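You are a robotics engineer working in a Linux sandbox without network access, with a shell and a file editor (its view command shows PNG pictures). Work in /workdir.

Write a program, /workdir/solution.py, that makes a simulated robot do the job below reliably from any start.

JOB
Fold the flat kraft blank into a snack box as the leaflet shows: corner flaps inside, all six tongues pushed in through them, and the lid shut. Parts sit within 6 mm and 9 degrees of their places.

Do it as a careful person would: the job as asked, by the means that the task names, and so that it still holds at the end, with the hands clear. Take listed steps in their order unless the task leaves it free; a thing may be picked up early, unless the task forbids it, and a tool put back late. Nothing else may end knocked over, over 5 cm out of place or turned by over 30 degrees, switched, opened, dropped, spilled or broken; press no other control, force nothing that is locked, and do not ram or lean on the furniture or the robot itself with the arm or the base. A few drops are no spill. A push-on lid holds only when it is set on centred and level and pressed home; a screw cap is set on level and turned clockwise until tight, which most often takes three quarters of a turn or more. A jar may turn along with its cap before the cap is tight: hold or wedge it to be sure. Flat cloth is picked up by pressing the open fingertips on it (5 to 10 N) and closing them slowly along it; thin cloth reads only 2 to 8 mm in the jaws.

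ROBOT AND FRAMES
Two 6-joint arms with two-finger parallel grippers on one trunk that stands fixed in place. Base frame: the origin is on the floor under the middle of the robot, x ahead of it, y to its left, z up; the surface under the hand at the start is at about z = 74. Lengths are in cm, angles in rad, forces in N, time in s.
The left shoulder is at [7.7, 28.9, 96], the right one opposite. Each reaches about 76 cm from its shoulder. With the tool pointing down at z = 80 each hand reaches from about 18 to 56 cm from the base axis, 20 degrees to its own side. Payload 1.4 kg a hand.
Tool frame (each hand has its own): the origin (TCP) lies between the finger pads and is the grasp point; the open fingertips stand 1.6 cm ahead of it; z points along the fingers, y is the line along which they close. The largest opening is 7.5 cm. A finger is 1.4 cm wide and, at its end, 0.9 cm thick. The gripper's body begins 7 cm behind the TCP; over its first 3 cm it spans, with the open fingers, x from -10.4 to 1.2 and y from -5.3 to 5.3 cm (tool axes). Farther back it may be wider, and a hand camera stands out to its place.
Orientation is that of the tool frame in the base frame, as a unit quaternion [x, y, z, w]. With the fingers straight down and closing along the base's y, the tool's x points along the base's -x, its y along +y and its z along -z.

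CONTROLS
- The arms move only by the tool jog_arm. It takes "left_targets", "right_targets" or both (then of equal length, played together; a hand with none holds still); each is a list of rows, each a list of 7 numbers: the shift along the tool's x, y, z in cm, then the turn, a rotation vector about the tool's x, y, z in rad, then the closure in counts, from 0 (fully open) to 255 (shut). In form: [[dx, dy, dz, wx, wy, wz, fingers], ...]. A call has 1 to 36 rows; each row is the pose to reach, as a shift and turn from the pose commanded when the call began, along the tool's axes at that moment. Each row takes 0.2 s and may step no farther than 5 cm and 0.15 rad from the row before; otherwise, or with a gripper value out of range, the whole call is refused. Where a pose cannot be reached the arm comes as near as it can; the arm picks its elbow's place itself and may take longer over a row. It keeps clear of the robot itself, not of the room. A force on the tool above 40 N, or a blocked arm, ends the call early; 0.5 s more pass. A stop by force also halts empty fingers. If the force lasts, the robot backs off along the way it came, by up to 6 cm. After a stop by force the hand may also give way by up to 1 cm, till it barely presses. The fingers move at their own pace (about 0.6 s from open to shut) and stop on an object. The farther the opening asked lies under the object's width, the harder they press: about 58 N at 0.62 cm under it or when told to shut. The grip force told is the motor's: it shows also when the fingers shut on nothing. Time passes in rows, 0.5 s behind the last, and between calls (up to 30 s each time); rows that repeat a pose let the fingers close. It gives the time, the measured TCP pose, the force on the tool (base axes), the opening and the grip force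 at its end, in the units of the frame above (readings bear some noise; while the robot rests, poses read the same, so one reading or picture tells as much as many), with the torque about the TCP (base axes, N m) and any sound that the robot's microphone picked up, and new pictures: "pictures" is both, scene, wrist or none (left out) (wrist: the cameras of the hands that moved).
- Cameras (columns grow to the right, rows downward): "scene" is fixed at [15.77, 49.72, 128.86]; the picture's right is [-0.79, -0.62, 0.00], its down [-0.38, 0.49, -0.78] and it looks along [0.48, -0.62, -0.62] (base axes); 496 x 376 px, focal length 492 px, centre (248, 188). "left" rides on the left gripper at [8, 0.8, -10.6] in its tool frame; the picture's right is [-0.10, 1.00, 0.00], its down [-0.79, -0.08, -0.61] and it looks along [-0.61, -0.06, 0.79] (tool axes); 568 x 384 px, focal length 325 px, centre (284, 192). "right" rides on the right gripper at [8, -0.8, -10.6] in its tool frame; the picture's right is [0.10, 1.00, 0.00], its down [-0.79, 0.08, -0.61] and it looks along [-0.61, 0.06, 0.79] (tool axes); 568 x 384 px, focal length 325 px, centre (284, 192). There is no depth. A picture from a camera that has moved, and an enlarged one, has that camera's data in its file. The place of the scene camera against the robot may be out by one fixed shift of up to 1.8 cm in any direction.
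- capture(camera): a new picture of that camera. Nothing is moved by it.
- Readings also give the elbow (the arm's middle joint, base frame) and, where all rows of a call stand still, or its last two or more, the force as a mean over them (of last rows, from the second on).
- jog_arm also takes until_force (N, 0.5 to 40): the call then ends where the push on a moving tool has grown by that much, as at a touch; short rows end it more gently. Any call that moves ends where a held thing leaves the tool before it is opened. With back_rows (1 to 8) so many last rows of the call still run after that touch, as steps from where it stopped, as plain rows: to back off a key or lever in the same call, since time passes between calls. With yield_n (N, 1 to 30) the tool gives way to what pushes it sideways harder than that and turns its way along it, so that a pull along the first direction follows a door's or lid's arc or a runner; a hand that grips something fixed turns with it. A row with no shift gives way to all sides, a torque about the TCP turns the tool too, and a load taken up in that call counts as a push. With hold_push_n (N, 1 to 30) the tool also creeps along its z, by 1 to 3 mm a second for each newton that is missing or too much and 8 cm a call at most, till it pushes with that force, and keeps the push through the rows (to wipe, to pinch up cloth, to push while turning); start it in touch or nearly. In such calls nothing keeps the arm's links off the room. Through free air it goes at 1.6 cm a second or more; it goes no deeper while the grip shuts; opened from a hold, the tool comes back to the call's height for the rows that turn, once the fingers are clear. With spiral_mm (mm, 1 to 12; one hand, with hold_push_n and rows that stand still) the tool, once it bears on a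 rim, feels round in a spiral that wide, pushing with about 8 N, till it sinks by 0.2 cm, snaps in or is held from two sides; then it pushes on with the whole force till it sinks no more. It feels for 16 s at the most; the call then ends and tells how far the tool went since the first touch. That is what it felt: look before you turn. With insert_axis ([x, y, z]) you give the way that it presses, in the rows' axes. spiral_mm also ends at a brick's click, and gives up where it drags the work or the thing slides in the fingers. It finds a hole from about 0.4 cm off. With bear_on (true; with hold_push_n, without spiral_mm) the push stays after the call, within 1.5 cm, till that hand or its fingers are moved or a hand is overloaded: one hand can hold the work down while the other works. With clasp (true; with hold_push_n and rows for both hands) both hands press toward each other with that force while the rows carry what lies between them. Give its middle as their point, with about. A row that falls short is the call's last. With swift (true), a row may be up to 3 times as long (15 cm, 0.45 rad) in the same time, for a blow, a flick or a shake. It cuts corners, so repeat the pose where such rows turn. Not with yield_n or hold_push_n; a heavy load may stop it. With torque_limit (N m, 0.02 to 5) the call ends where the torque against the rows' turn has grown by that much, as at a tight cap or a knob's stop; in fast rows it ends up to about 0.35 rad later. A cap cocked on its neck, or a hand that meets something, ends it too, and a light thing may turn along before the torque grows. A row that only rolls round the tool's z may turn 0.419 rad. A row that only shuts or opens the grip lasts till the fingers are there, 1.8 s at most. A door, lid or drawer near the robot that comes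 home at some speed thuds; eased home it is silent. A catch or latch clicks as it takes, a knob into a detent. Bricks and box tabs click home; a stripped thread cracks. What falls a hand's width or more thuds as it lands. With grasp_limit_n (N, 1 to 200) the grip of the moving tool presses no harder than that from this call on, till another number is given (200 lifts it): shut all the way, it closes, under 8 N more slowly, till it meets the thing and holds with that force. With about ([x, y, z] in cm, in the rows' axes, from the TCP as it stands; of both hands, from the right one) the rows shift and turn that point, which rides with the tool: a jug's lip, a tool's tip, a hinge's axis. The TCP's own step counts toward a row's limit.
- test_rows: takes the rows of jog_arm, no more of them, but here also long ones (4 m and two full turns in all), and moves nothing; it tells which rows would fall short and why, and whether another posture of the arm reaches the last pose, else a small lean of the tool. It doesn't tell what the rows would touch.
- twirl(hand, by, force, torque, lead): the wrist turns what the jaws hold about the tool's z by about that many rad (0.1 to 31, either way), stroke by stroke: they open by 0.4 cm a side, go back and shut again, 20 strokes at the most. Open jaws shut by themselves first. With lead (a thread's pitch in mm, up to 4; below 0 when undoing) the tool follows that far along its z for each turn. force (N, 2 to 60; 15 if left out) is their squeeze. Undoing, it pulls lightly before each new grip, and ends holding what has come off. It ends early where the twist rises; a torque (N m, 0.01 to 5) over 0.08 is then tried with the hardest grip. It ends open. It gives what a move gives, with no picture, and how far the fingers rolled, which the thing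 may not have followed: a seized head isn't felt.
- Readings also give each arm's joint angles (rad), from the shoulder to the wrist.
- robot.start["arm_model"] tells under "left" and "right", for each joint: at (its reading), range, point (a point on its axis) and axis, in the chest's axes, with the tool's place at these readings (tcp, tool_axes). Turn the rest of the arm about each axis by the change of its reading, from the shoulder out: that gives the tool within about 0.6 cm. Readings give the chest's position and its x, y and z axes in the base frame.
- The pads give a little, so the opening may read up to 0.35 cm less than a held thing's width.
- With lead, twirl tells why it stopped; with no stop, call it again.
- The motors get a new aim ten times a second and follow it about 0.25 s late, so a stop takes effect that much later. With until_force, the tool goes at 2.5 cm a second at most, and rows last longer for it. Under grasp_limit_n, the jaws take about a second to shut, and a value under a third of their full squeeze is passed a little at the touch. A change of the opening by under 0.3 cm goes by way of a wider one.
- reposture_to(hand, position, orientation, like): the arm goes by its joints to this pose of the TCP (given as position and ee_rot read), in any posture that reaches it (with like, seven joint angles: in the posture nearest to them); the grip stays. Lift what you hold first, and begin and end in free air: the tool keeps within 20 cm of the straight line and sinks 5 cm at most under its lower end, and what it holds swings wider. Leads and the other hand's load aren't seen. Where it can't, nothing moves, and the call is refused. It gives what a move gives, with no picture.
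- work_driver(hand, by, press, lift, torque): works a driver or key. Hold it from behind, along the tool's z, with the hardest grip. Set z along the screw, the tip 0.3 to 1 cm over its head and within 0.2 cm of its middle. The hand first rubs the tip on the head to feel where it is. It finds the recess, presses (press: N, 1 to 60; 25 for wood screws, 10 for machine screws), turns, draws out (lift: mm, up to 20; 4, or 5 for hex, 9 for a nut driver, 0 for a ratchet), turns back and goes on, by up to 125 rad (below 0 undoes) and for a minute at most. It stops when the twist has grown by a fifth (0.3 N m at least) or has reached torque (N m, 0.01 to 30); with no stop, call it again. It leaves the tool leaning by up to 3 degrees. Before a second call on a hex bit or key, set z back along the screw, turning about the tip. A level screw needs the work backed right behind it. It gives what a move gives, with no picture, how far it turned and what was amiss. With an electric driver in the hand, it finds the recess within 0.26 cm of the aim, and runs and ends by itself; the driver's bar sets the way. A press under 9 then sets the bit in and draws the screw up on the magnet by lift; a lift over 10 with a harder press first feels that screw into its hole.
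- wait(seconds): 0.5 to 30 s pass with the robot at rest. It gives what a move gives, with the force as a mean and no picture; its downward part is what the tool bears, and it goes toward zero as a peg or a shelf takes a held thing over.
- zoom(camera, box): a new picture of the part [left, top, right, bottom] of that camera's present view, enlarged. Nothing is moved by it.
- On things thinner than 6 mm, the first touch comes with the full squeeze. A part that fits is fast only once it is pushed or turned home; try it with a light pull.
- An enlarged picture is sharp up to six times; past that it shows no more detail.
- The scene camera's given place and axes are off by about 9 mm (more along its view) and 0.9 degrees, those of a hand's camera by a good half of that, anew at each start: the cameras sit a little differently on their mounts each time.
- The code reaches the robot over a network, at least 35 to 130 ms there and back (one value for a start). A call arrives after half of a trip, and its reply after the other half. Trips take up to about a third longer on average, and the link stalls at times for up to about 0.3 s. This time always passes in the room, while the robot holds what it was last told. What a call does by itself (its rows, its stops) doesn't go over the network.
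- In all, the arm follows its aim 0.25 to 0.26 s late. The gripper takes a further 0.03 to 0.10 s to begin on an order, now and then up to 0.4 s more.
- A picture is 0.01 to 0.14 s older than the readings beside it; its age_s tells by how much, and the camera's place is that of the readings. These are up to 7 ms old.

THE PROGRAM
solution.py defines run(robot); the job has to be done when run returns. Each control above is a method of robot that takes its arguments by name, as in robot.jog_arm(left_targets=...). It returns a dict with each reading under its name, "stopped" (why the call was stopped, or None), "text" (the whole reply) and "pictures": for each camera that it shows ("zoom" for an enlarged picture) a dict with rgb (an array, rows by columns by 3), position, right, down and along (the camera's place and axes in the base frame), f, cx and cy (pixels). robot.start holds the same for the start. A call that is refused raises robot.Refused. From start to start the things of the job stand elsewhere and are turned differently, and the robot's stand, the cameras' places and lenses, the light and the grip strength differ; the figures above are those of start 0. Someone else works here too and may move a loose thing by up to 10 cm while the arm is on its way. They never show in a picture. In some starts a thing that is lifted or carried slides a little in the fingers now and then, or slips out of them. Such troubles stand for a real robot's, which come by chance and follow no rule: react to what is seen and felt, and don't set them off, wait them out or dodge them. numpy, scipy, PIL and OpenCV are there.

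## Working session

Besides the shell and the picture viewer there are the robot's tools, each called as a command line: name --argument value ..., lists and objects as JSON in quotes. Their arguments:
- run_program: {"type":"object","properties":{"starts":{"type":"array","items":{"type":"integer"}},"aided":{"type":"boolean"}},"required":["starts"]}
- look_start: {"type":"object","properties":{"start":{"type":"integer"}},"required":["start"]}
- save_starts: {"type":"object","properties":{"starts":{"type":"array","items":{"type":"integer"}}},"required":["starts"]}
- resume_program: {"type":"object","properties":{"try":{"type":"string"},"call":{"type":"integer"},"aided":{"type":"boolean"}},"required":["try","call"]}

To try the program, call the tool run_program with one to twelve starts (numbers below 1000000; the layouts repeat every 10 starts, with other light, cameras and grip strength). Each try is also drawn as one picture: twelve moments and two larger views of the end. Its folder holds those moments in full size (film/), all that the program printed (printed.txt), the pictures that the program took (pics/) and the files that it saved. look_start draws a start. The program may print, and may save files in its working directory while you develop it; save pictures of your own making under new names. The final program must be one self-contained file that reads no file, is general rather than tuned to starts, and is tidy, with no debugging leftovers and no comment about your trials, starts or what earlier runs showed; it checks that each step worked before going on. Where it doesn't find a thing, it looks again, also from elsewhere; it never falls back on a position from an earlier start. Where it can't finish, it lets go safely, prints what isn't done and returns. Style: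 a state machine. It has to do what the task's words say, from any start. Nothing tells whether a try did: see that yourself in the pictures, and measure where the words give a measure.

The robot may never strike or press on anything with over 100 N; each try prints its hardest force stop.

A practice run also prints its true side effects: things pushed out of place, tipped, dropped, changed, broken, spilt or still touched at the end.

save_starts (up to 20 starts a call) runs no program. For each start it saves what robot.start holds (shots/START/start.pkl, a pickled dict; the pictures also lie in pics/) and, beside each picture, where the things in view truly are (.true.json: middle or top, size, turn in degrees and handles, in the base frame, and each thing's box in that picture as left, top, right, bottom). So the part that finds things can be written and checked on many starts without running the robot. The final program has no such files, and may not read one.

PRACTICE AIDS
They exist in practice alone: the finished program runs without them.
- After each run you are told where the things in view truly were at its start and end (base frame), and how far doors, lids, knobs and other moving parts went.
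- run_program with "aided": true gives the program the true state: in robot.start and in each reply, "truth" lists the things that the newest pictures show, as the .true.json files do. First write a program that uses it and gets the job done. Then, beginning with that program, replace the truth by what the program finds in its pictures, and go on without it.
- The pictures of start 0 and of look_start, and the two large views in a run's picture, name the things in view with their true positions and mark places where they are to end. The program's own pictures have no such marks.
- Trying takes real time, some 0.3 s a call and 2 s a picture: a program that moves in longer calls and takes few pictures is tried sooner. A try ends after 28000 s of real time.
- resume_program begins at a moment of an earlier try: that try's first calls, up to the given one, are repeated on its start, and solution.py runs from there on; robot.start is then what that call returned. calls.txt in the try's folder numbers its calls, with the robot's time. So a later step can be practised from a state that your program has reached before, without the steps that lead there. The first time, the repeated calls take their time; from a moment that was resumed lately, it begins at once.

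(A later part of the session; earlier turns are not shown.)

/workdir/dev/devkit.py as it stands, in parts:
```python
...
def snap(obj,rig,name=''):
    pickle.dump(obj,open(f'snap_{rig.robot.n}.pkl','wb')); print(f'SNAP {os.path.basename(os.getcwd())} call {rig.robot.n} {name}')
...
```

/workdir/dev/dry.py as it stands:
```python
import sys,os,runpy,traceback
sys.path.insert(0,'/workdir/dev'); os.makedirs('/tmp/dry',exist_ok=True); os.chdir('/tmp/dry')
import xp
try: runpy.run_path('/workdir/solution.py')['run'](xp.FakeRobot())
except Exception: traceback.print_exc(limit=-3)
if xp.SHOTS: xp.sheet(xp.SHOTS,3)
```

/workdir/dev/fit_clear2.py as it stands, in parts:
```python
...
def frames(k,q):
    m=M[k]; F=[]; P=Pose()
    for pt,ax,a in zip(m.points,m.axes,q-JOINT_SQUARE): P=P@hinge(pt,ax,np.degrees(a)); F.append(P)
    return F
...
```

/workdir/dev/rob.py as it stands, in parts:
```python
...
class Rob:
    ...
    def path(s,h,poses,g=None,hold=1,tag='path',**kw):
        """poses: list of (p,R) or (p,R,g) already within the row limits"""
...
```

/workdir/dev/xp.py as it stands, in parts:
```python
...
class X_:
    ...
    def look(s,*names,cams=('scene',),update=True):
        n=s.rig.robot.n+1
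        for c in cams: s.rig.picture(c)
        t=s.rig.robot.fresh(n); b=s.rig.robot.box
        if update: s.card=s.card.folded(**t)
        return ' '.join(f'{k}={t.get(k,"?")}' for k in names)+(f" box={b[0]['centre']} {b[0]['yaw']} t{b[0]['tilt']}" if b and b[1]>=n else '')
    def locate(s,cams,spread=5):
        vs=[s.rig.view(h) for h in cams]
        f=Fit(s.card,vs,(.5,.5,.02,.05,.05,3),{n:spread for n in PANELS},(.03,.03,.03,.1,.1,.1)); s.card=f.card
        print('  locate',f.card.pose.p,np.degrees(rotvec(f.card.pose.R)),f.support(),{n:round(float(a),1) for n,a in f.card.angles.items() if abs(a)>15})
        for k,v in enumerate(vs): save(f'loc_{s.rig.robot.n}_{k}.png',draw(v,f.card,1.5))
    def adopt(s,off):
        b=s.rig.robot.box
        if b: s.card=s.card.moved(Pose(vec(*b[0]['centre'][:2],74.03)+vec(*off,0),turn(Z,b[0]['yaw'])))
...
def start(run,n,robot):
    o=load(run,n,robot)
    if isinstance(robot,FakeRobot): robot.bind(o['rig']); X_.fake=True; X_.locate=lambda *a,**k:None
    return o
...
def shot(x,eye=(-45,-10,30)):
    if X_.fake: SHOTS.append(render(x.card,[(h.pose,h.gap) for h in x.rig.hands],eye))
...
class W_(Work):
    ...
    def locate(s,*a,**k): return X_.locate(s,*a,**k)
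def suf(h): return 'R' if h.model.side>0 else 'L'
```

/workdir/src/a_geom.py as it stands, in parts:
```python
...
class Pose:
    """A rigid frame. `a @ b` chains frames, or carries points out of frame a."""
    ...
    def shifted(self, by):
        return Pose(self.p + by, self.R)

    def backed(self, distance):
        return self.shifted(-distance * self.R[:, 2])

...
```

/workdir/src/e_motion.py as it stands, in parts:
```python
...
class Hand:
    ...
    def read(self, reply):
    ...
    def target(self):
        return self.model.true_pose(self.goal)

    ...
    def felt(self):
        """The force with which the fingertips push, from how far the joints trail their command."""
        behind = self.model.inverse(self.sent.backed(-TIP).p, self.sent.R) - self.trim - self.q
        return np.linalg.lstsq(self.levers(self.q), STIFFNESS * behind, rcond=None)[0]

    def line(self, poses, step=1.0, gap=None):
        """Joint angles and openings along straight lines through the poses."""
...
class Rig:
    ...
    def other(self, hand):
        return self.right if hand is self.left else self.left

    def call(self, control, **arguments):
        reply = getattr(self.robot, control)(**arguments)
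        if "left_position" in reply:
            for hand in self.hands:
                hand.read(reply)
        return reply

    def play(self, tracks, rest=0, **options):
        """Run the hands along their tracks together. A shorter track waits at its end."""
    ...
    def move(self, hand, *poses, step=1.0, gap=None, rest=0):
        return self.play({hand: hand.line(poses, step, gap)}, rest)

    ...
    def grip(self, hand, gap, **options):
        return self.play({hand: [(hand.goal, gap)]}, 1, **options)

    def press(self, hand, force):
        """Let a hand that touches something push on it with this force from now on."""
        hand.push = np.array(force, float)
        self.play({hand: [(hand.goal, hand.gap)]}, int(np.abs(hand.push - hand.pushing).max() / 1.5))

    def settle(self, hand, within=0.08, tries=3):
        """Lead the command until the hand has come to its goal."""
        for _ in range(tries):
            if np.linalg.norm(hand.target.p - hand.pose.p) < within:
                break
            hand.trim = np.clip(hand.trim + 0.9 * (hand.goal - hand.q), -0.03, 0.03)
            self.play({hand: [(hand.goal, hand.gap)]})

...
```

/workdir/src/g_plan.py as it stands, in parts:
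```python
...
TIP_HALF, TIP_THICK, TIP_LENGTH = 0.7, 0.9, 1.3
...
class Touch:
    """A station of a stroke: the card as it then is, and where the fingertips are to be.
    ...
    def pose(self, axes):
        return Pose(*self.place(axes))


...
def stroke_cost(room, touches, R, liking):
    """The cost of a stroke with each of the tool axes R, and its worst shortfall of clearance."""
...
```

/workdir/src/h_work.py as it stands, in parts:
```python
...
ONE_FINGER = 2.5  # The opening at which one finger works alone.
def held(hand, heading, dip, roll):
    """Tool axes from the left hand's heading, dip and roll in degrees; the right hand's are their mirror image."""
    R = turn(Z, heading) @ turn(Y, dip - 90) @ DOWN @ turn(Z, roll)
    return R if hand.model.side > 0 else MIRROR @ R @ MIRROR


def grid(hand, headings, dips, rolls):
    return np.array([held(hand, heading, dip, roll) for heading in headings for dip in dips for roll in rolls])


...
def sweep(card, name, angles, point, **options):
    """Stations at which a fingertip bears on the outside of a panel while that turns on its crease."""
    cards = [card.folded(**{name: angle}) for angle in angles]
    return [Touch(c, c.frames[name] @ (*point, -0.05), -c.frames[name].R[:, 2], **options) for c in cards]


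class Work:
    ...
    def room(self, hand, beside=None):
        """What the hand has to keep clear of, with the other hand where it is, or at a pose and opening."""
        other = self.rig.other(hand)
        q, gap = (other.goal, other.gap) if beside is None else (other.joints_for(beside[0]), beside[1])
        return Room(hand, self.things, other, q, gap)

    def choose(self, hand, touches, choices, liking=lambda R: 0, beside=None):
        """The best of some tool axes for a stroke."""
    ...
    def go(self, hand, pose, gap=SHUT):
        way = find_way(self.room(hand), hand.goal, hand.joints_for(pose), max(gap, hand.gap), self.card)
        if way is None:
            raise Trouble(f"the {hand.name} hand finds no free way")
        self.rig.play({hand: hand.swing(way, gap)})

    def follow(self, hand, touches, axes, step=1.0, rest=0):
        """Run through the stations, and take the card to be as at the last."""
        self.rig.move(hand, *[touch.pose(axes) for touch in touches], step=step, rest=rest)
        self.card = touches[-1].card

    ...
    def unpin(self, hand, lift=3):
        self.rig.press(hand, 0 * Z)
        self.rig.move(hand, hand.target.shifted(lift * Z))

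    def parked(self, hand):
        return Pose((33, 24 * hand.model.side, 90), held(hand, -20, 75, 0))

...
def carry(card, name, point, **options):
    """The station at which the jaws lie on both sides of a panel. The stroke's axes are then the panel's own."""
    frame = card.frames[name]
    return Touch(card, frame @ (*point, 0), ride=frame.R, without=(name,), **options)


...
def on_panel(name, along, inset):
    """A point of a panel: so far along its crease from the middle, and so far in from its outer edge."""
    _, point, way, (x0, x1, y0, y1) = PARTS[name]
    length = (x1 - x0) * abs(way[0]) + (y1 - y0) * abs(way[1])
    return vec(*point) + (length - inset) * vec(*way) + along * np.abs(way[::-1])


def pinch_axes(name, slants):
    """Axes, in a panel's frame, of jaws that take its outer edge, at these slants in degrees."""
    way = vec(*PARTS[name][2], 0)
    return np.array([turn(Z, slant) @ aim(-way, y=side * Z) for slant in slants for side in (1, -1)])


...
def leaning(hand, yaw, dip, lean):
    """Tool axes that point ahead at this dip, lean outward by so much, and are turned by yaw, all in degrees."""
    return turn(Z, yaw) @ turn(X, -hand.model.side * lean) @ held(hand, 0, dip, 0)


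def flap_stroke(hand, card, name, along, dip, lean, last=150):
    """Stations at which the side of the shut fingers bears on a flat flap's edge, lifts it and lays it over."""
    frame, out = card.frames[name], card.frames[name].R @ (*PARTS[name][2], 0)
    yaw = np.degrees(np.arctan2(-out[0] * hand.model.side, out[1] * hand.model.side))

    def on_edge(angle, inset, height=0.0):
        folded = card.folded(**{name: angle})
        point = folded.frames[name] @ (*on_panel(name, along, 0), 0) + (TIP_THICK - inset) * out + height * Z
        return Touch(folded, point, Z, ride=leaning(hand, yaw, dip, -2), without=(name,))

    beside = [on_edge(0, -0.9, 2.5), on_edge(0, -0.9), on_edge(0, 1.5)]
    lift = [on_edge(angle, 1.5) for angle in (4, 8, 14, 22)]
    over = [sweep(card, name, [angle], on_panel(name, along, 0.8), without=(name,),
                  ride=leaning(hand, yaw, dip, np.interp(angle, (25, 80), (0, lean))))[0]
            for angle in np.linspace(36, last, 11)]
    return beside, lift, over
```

```bash
cd /workdir; python3 - <<'E'
s=open('src/h_work.py').read()
a=s.index('def flap_stroke')
s=s[:a]+'''def flap_stroke(hand, card, name, along, dip, lean, last=150):
    """Stations at which the side of the shut fingers bears on a low panel's edge, lifts it and lays it over."""
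    out = card.frames[PARTS[name][0]].R @ (*PARTS[name][2], 0)
    yaw = np.degrees(np.arctan2(-out[0] * hand.model.side, out[1] * hand.model.side))
    first, edge = card.angles[name], (*on_panel(name, along, 0), 0)
    below = np.clip((card.frames[name] @ edge)[2] - TABLE - 0.1, 0, 0.7)

    def on_edge(angle, inset, height=0.0):
        folded = card.folded(**{name: angle})
        point = folded.frames[name] @ edge + (TIP_THICK - inset) * out + (height - below) * Z
        return Touch(folded, point, Z, ride=leaning(hand, yaw, dip, -2), without=(name,))

    inset = 1.5 - below
    beside = [on_edge(first, -0.9, 2.5), on_edge(first, -0.9), on_edge(first, inset)]
    lift = [on_edge(first + more, inset) for more in (4, 8, 14, 22) if first + more < 34]
    over = [sweep(card, name, [angle], on_panel(name, along, 0.8), without=(name,),
                  ride=leaning(hand, yaw, dip, np.interp(angle, (25, 80), (0, lean))))[0]
            for angle in np.linspace(max(36, first + 10), last, 11)]
    return beside, lift, over
'''
open('src/h_work.py','w').write(s)
E
cat > solution.py <<'E'
import sys
sys.path.insert(0,'/workdir/dev')
from xp import *
from h_work import carry,glide,on_panel,pinch_axes,slip_under,flap_stroke,leaning
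I3=np.eye(3); G=ONE_FINGER
PINS=lambda o:grid(o,range(-90,1,15),(45,55,65,75),range(-120,121,30))
def fold(w,h,n,along,pinat,last,rest,flatten=None,hold=4):
    rig=w.rig; o=rig.other(h); s=h.model.side; c=w.card; flat=c.folded(**{flatten:0}) if flatten else c
    best=None; room=w.room(h,(w.parked(o),0))
    for dip in (50,60,70,80):
        for lean in (30,45):
            st=flap_stroke(h,flat,n,along,dip,lean,last); cost,worst=stroke_cost(room,st[0]+st[2][::2],I3[None],lambda R:0); cost=cost[0]-.01*lean-.005*dip
            if best is None or cost<best[0]: best=cost,worst,dip,lean,st
    print('fold',n,best[:4]); beside,lift,over=best[4]
    pin=Touch(flat,c.pose@(*pinat,0.03),Z)
    B=w.choose(o,[pin,Touch(over[-1].card,pin.point,Z)],PINS(o),beside=(over[-1].pose(I3),0))
    w.pin(o,pin,B); w.go(h,beside[0].pose(I3)); w.follow(h,beside[1:2],I3,rest=1)
    if flatten: rig.press(h,-1*Z)
    w.follow(h,beside[2:],I3,.5,1); h.push=0*Z
    w.follow(h,lift,I3,.4); w.follow(h,over[:4],I3,.7)
    w.follow(h,over[4:],I3,1,1); rig.settle(h); print('over',w.look(n,'frontflap'+suf(h),update=False),h.felt()); shot(w); rig.call('wait',seconds=hold)
    w.follow(h,[t for t in over[::-1] if t.card.angles[n]>rest-20],I3); w.card=c.folded(**{n:rest}); rig.move(h,h.target.backed(3)); w.unpin(o); print('rest',w.look(n,'frontflap'+suf(h),cams=('scene',h.name)))
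def relook(w):
    L,R=w.rig.hands; p=w.card.pose.p
    for h in (L,R): w.go(h,Pose(p+(2,12*h.model.side,13),held(h,-45,70,0)))
    w.look(); w.adopt(w.off); w.locate([L,R],3)
def hook(w,h):
    rig=w.rig; o=rig.other(h); s=h.model.side; c=w.card; n='frontflap'+suf(h); a0=c.angles['front']
    def st(a,off=0,out=0):
        k=c.folded(front=a); F=k.frames[n]; nrm=-k.frames['front'].R[:,1]
        return Touch(k,F@(s*(6.77+4.0),-11.9,0)+nrm*off+c.pose.R[:,0]*s*out,nrm,back=-1.2,without=(n,))
    arc=[st(a0,1.2,3),st(a0,1.2)]+[st(a) for a in np.linspace(a0,95,10)]
    A=w.choose(h,arc[:2]+arc[2::3],grid(h,(-90,-80,-70),(15,20,25),(-90,)),lambda R:-R[:,2,2]+abs(R[:,0,2]),beside=(w.parked(o),0))
    pin=Touch(c,c.pose@(-s*0,1.5,.03),Z); B=w.choose(o,[Touch(t.card,pin.point,Z) for t in arc[2::3]],PINS(o),beside=(arc[-1].pose(A),0))
    w.pin(o,pin,B,12); w.go(h,arc[0].pose(A)); w.follow(h,arc[1:3],A); shot(w)
    for k in (3,6,9): w.follow(h,arc[k:k+3],A,.8,1); print('  ',w.card.angles['front'],w.look('front','frontflapL','frontflapR','wallR','wallL',update=False),h.felt())
    shot(w); rig.call('wait',seconds=3); w.follow(h,arc[-2:4:-1],A); rig.move(h,h.target.backed(3)); w.card=c.folded(front=45); w.unpin(o)
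def run(robot):
    o=start('033_start7',227,robot); rig=o['rig']; w=o['w']; L,R=rig.hands
    fold(w,L,'wallR',0,(-3,0),120,65); relook(w)
    hook(w,R); relook(w); snap(o,rig)
    c=w.card; up=c.folded(front=90); edge=c.frames['front']@(-2,-12,0); X_c=-c.pose.R[:,1]
    pinch=carry(up,'front',(-2,-10.9)); ch=pinch_axes('front',(-45,-35,-25,25,35,45))
    ch=ch[[ (up.frames['front'].R@a)[1,2]>0 for a in ch]]
    A=w.choose(R,[pinch],ch,beside=(w.parked(L),0)); Rw=pinch.ride@A; f=np.sign(Rw[:,1]@X_c)
    far=lambda k,off,dz: Touch(k,k.frames['front']@(-2,-12,0)+X_c*(.45+off)+Z*dz,None,OPEN,f,without=('front',))
    w.go(R,far(c,.8,2.5).pose(Rw),OPEN); w.follow(R,[far(c,.8,-1.0)],Rw); shot(w)
    P=pinch.pose(A); rig.play({R:R.line([R.target.shifted(-X_c*.6)],.5)}); 
    tr=R.line([P],.4); rig.play({R:[(q,g) for (q,_),g in zip(tr,np.linspace(7.5,.6,len(tr)))]}); rig.grip(R,SHUT,grasp_limit_n=40); w.card=up
    print('pinched',w.look('front','frontflapL','frontflapR','wallR',update=False),R.felt()); rig.press(R,-8*Z); print('pressed',w.look('front','frontflapL','frontflapR','wallR'),R.felt()); shot(w)
    w.adopt(w.off); w.locate([L,R],3); snap(o,rig)
E
python3 dev/dry.py
```

```text
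fold wallR (np.float64(-1.15), array([-1.47]), 80, 45)
   choose right (-15, 75, 0) -0.3 -0.9
over wallR=? frontflapR=? [-0.12  0.14  0.16]
rest wallR=? frontflapR=?
   choose right (-80, 20, -90) 0.2 -1.2
   choose left (-90, 75, 30) -0.3 -0.9
   36.14044222343273 front=? frontflapL=? frontflapR=? wallR=? wallL=? [ 0.96  0.28 -0.86]
   65.57022111171636 front=? frontflapL=? frontflapR=? wallR=? wallL=? [ 0.96  0.31 -0.94]
   95.0 front=? frontflapL=? frontflapR=? wallR=? wallL=? [ 0.91  0.31 -1.05]
SNAP dry call 267 
   choose right (-45, 0, -90) -0.3 -1.3
pinched front=? frontflapL=? frontflapR=? wallR=? [ 1.14  0.55 -1.1 ]
pressed front=? frontflapL=? frontflapR=? wallR=? [ 1.02  0.44 -1.21]
SNAP dry call 275 
```

View /tmp/v.png

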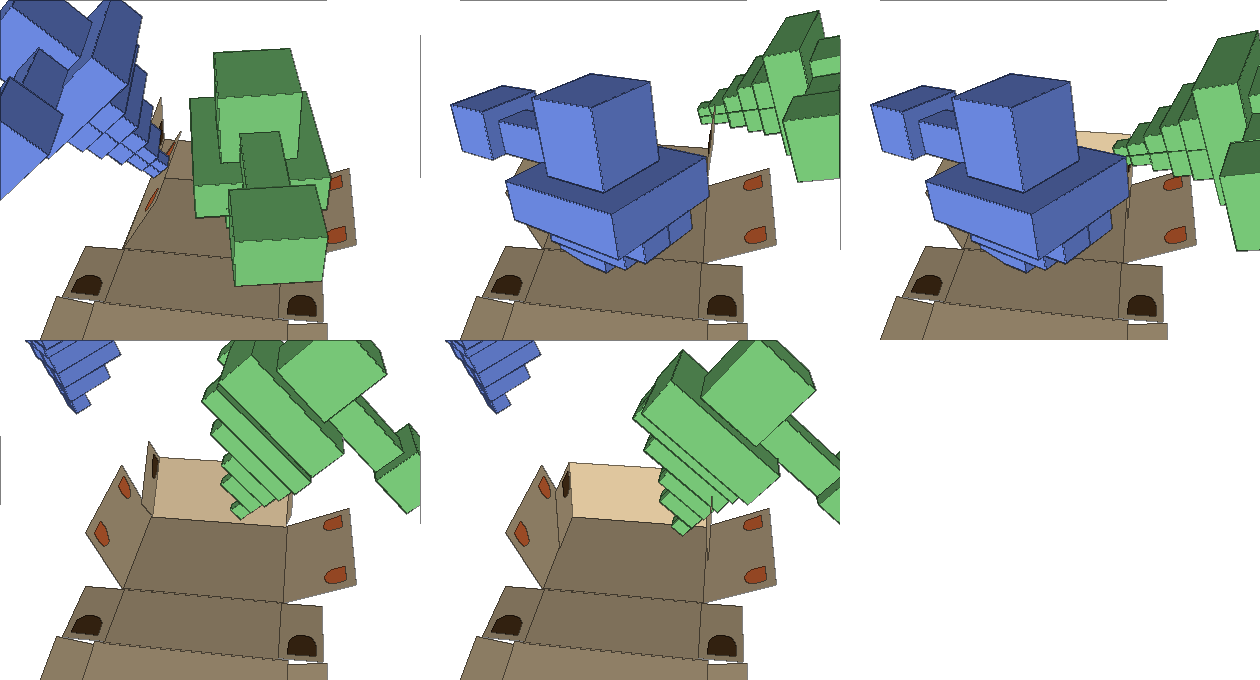

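```bash
cd /workdir; ls; ls src dev runs | head -100; cat solution.py
```

```text
dev
pics
runs
shots
solution.py
src
start0
dev:
__pycache__
an_cal.py
an_err.py
an_tip.py
clear_data.pkl
clear_samples.pkl
clearlib.py
des.py
devkit.py
dry.py
exp_flap.py
exp_latch.py
exp_place.py
exp_side.py
fit0.py
fit_clear.py
fit_clear2.py
gen_clear.py
kin.py
model.py
mont.py
rob.py
top.py
viz.py
xp.py

runs:
002_start1
003_start0
004_start0
005_start2
006_start2
007_start2
007_start7
008_start0
008_start7
008_start9
009_start7
010_start7
011_start7
012_start7
013_start7
014_start7
015_start7
016_start7
017_start7
018_start7
019_start7
020_start7
021_start7
022_start7
023_start7
024_start2
025_start7
026_start7
027_start7
028_start7
029_start7
030_start7
031_start7
032_start7
033_start7
034_start7
035_start7
036_start7

src:
__pycache__
a_geom.py
b_arm.py
c_card.py
d_vision.py
e_motion.py
f_calib.py
g_plan.py
h_work.py
import sys
sys.path.insert(0,'/workdir/dev')
from xp import *
from h_work import carry,glide,on_panel,pinch_axes,slip_under,flap_stroke,leaning
I3=np.eye(3); G=ONE_FINGER
PINS=lambda o:grid(o,range(-90,1,15),(45,55,65,75),range(-120,121,30))
def fold(w,h,n,along,pinat,last,rest,flatten=None,hold=4):
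    rig=w.rig; o=rig.other(h); s=h.model.side; c=w.card; flat=c.folded(**{flatten:0}) if flatten else c
    best=None; room=w.room(h,(w.parked(o),0))
    for dip in (50,60,70,80):
        for lean in (30,45):
            st=flap_stroke(h,flat,n,along,dip,lean,last); cost,worst=stroke_cost(room,st[0]+st[2][::2],I3[None],lambda R:0); cost=cost[0]-.01*lean-.005*dip
            if best is None or cost<best[0]: best=cost,worst,dip,lean,st
    print('fold',n,best[:4]); beside,lift,over=best[4]
    pin=Touch(flat,c.pose@(*pinat,0.03),Z)
    B=w.choose(o,[pin,Touch(over[-1].card,pin.point,Z)],PINS(o),beside=(over[-1].pose(I3),0))
    w.pin(o,pin,B); w.go(h,beside[0].pose(I3)); w.follow(h,beside[1:2],I3,rest=1)
    if flatten: rig.press(h,-1*Z)
    w.follow(h,beside[2:],I3,.5,1); h.push=0*Z
    w.follow(h,lift,I3,.4); w.follow(h,over[:4],I3,.7)
    w.follow(h,over[4:],I3,1,1); rig.settle(h); print('over',w.look(n,'frontflap'+suf(h),update=False),h.felt()); shot(w); rig.call('wait',seconds=hold)
    w.follow(h,[t for t in over[::-1] if t.card.angles[n]>rest-20],I3); w.card=c.folded(**{n:rest}); rig.move(h,h.target.backed(3)); w.unpin(o); print('rest',w.look(n,'frontflap'+suf(h),cams=('scene',h.name)))
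def relook(w):
    L,R=w.rig.hands; p=w.card.pose.p
    for h in (L,R): w.go(h,Pose(p+(2,12*h.model.side,13),held(h,-45,70,0)))
    w.look(); w.adopt(w.off); w.locate([L,R],3)
def hook(w,h):
    rig=w.rig; o=rig.other(h); s=h.model.side; c=w.card; n='frontflap'+suf(h); a0=c.angles['front']
    def st(a,off=0,out=0):
        k=c.folded(front=a); F=k.frames[n]; nrm=-k.frames['front'].R[:,1]
        return Touch(k,F@(s*(6.77+4.0),-11.9,0)+nrm*off+c.pose.R[:,0]*s*out,nrm,back=-1.2,without=(n,))
    arc=[st(a0,1.2,3),st(a0,1.2)]+[st(a) for a in np.linspace(a0,95,10)]
    A=w.choose(h,arc[:2]+arc[2::3],grid(h,(-90,-80,-70),(15,20,25),(-90,)),lambda R:-R[:,2,2]+abs(R[:,0,2]),beside=(w.parked(o),0))
    pin=Touch(c,c.pose@(-s*0,1.5,.03),Z); B=w.choose(o,[Touch(t.card,pin.point,Z) for t in arc[2::3]],PINS(o),beside=(arc[-1].pose(A),0))
    w.pin(o,pin,B,12); w.go(h,arc[0].pose(A)); w.follow(h,arc[1:3],A); shot(w)
    for k in (3,6,9): w.follow(h,arc[k:k+3],A,.8,1); print('  ',w.card.angles['front'],w.look('front','frontflapL','frontflapR','wallR','wallL',update=False),h.felt())
    shot(w); rig.call('wait',seconds=3); w.follow(h,arc[-2:4:-1],A); rig.move(h,h.target.backed(3)); w.card=c.folded(front=45); w.unpin(o)
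def run(robot):
    o=start('033_start7',227,robot); rig=o['rig']; w=o['w']; L,R=rig.hands
    fold(w,L,'wallR',0,(-3,0),120,65); relook(w)
    hook(w,R); relook(w); snap(o,rig)
    c=w.card; up=c.folded(front=90); edge=c.frames['front']@(-2,-12,0); X_c=-c.pose.R[:,1]
    pinch=carry(up,'front',(-2,-10.9)); ch=pinch_axes('front',(-45,-35,-25,25,35,45))
    ch=ch[[ (up.frames['front'].R@a)[1,2]>0 for a in ch]]
    A=w.choose(R,[pinch],ch,beside=(w.parked(L),0)); Rw=pinch.ride@A; f=np.sign(Rw[:,1]@X_c)
    far=lambda k,off,dz: Touch(k,k.frames['front']@(-2,-12,0)+X_c*(.45+off)+Z*dz,None,OPEN,f,without=('front',))
    w.go(R,far(c,.8,2.5).pose(Rw),OPEN); w.follow(R,[far(c,.8,-1.0)],Rw); shot(w)
    P=pinch.pose(A); rig.play({R:R.line([R.target.shifted(-X_c*.6)],.5)}); 
    tr=R.line([P],.4); rig.play({R:[(q,g) for (q,_),g in zip(tr,np.linspace(7.5,.6,len(tr)))]}); rig.grip(R,SHUT,grasp_limit_n=40); w.card=up
    print('pinched',w.look('front','frontflapL','frontflapR','wallR',update=False),R.felt()); rig.press(R,-8*Z); print('pressed',w.look('front','frontflapL','frontflapR','wallR'),R.felt()); shot(w)
    w.adopt(w.off); w.locate([L,R],3); snap(o,rig)
```

```bash
cd /workdir; wc -l src/*.py dev/*.py; cat src/h_work.py
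```

```text
    81 src/a_geom.py
   104 src/b_arm.py
   136 src/c_card.py
   152 src/d_vision.py
   162 src/e_motion.py
    70 src/f_calib.py
   251 src/g_plan.py
   135 src/h_work.py
    19 dev/an_cal.py
    39 dev/an_err.py
    36 dev/an_tip.py
    21 dev/clearlib.py
    18 dev/des.py
    51 dev/devkit.py
     6 dev/dry.py
    43 dev/exp_flap.py
    41 dev/exp_latch.py
    49 dev/exp_place.py
    41 dev/exp_side.py
    78 dev/fit0.py
    26 dev/fit_clear.py
    30 dev/fit_clear2.py
    31 dev/gen_clear.py
    35 dev/kin.py
    82 dev/model.py
    14 dev/mont.py
    79 dev/rob.py
    16 dev/top.py
    38 dev/viz.py
    86 dev/xp.py
  1970 total
from g_plan import *  # DEV

# ---------------------------------------------------------------- basic strokes

MIRROR = np.diag([1.0, -1, 1])
ONE_FINGER = 2.5  # The opening at which one finger works alone.


def held(hand, heading, dip, roll):
    """Tool axes from the left hand's heading, dip and roll in degrees; the right hand's are their mirror image."""
    R = turn(Z, heading) @ turn(Y, dip - 90) @ DOWN @ turn(Z, roll)
    return R if hand.model.side > 0 else MIRROR @ R @ MIRROR


def grid(hand, headings, dips, rolls):
    return np.array([held(hand, heading, dip, roll) for heading in headings for dip in dips for roll in rolls])


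def lower_finger(R):
    return -np.sign(R[2, 1])


def sweep(card, name, angles, point, **options):
    """Stations at which a fingertip bears on the outside of a panel while that turns on its crease."""
    cards = [card.folded(**{name: angle}) for angle in angles]
    return [Touch(c, c.frames[name] @ (*point, -0.05), -c.frames[name].R[:, 2], **options) for c in cards]


class Work:
    """The two hands at the card. With the lid toward the robot, the left hand has the card's right side."""

    def __init__(self, rig, card, things):
        self.rig, self.card, self.things = rig, card, things

    def room(self, hand, beside=None):
        """What the hand has to keep clear of, with the other hand where it is, or at a pose and opening."""
        other = self.rig.other(hand)
        q, gap = (other.goal, other.gap) if beside is None else (other.joints_for(beside[0]), beside[1])
        return Room(hand, self.things, other, q, gap)

    def choose(self, hand, touches, choices, liking=lambda R: 0, beside=None):
        """The best of some tool axes for a stroke."""
        cost, worst = stroke_cost(self.room(hand, beside), touches, choices, liking)
        best = np.argmin(cost)
        print("   choose", hand.name, aer(hand.model.side, choices[best]), "%.1f %.1f" % (cost[best], worst[best]))  # DEV
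        if not np.isfinite(cost[best]):
            raise Trouble(f"the {hand.name} hand has no way to reach the card")
        return choices[best]

    def go(self, hand, pose, gap=SHUT):
        way = find_way(self.room(hand), hand.goal, hand.joints_for(pose), max(gap, hand.gap), self.card)
        if way is None:
            raise Trouble(f"the {hand.name} hand finds no free way")
        self.rig.play({hand: hand.swing(way, gap)})

    def follow(self, hand, touches, axes, step=1.0, rest=0):
        """Run through the stations, and take the card to be as at the last."""
        self.rig.move(hand, *[touch.pose(axes) for touch in touches], step=step, rest=rest)
        self.card = touches[-1].card

    def pin(self, hand, touch, axes, force=10):
        """Press on the card with the fingertips, so that it stays where it is."""
        self.go(hand, touch.pose(axes).shifted(3 * Z), touch.gap)
        self.follow(hand, [touch], axes, step=0.7)
        self.rig.press(hand, -force * Z)

    def unpin(self, hand, lift=3):
        self.rig.press(hand, 0 * Z)
        self.rig.move(hand, hand.target.shifted(lift * Z))

    def parked(self, hand):
        return Pose((33, 24 * hand.model.side, 90), held(hand, -20, 75, 0))

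    def park(self, hand):
        self.go(hand, self.parked(hand), hand.gap)


def carry(card, name, point, **options):
    """The station at which the jaws lie on both sides of a panel. The stroke's axes are then the panel's own."""
    frame = card.frames[name]
    return Touch(card, frame @ (*point, 0), ride=frame.R, without=(name,), **options)


def glide(start, goal, count, lead=1.8):
    """Poses of the card from start to goal, with the shift ahead of the turn."""
    return [Pose(start.toward(goal, min(1, lead * t)).p, start.toward(goal, t).R) for t in np.linspace(0, 1, count)]


def on_panel(name, along, inset):
    """A point of a panel: so far along its crease from the middle, and so far in from its outer edge."""
    _, point, way, (x0, x1, y0, y1) = PARTS[name]
    length = (x1 - x0) * abs(way[0]) + (y1 - y0) * abs(way[1])
    return vec(*point) + (length - inset) * vec(*way) + along * np.abs(way[::-1])


def pinch_axes(name, slants):
    """Axes, in a panel's frame, of jaws that take its outer edge, at these slants in degrees."""
    way = vec(*PARTS[name][2], 0)
    return np.array([turn(Z, slant) @ aim(-way, y=side * Z) for slant in slants for side in (1, -1)])


def slip_under(card, name, along, finger, depth=0.6):
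    """Stations at which one finger comes down beside a panel's outer edge and slides under it."""
    def station(inset, height, **options):
        x, y, _ = card.frames[name] @ (*on_panel(name, along, inset), 0)
        return Touch(card, vec(x, y, TABLE + height), Z, ONE_FINGER, finger, **options)
    edge = (card.frames[name] @ (*on_panel(name, along, 0), 0))[2] - TABLE
    low = max(0.08, edge - 1.3)
    return [station(-1.3, edge + 1.5), station(-1.3, low), station(depth, low, without=(name,))]


def leaning(hand, yaw, dip, lean):
    """Tool axes that point ahead at this dip, lean outward by so much, and are turned by yaw, all in degrees."""
    return turn(Z, yaw) @ turn(X, -hand.model.side * lean) @ held(hand, 0, dip, 0)


def flap_stroke(hand, card, name, along, dip, lean, last=150):
    """Stations at which the side of the shut fingers bears on a low panel's edge, lifts it and lays it over."""
    out = card.frames[PARTS[name][0]].R @ (*PARTS[name][2], 0)
    yaw = np.degrees(np.arctan2(-out[0] * hand.model.side, out[1] * hand.model.side))
    first, edge = card.angles[name], (*on_panel(name, along, 0), 0)
    below = np.clip((card.frames[name] @ edge)[2] - TABLE - 0.1, 0, 0.7)

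    def on_edge(angle, inset, height=0.0):
        folded = card.folded(**{name: angle})
        point = folded.frames[name] @ edge + (TIP_THICK - inset) * out + (height - below) * Z
        return Touch(folded, point, Z, ride=leaning(hand, yaw, dip, -2), without=(name,))

    inset = 1.5 - below
    beside = [on_edge(first, -0.9, 2.5), on_edge(first, -0.9), on_edge(first, inset)]
    lift = [on_edge(first + more, inset) for more in (4, 8, 14, 22) if first + more < 34]
    over = [sweep(card, name, [angle], on_panel(name, along, 0.8), without=(name,),
                  ride=leaning(hand, yaw, dip, np.interp(angle, (25, 80), (0, lean))))[0]
            for angle in np.linspace(max(36, first + 10), last, 11)]
    return beside, lift, over
```

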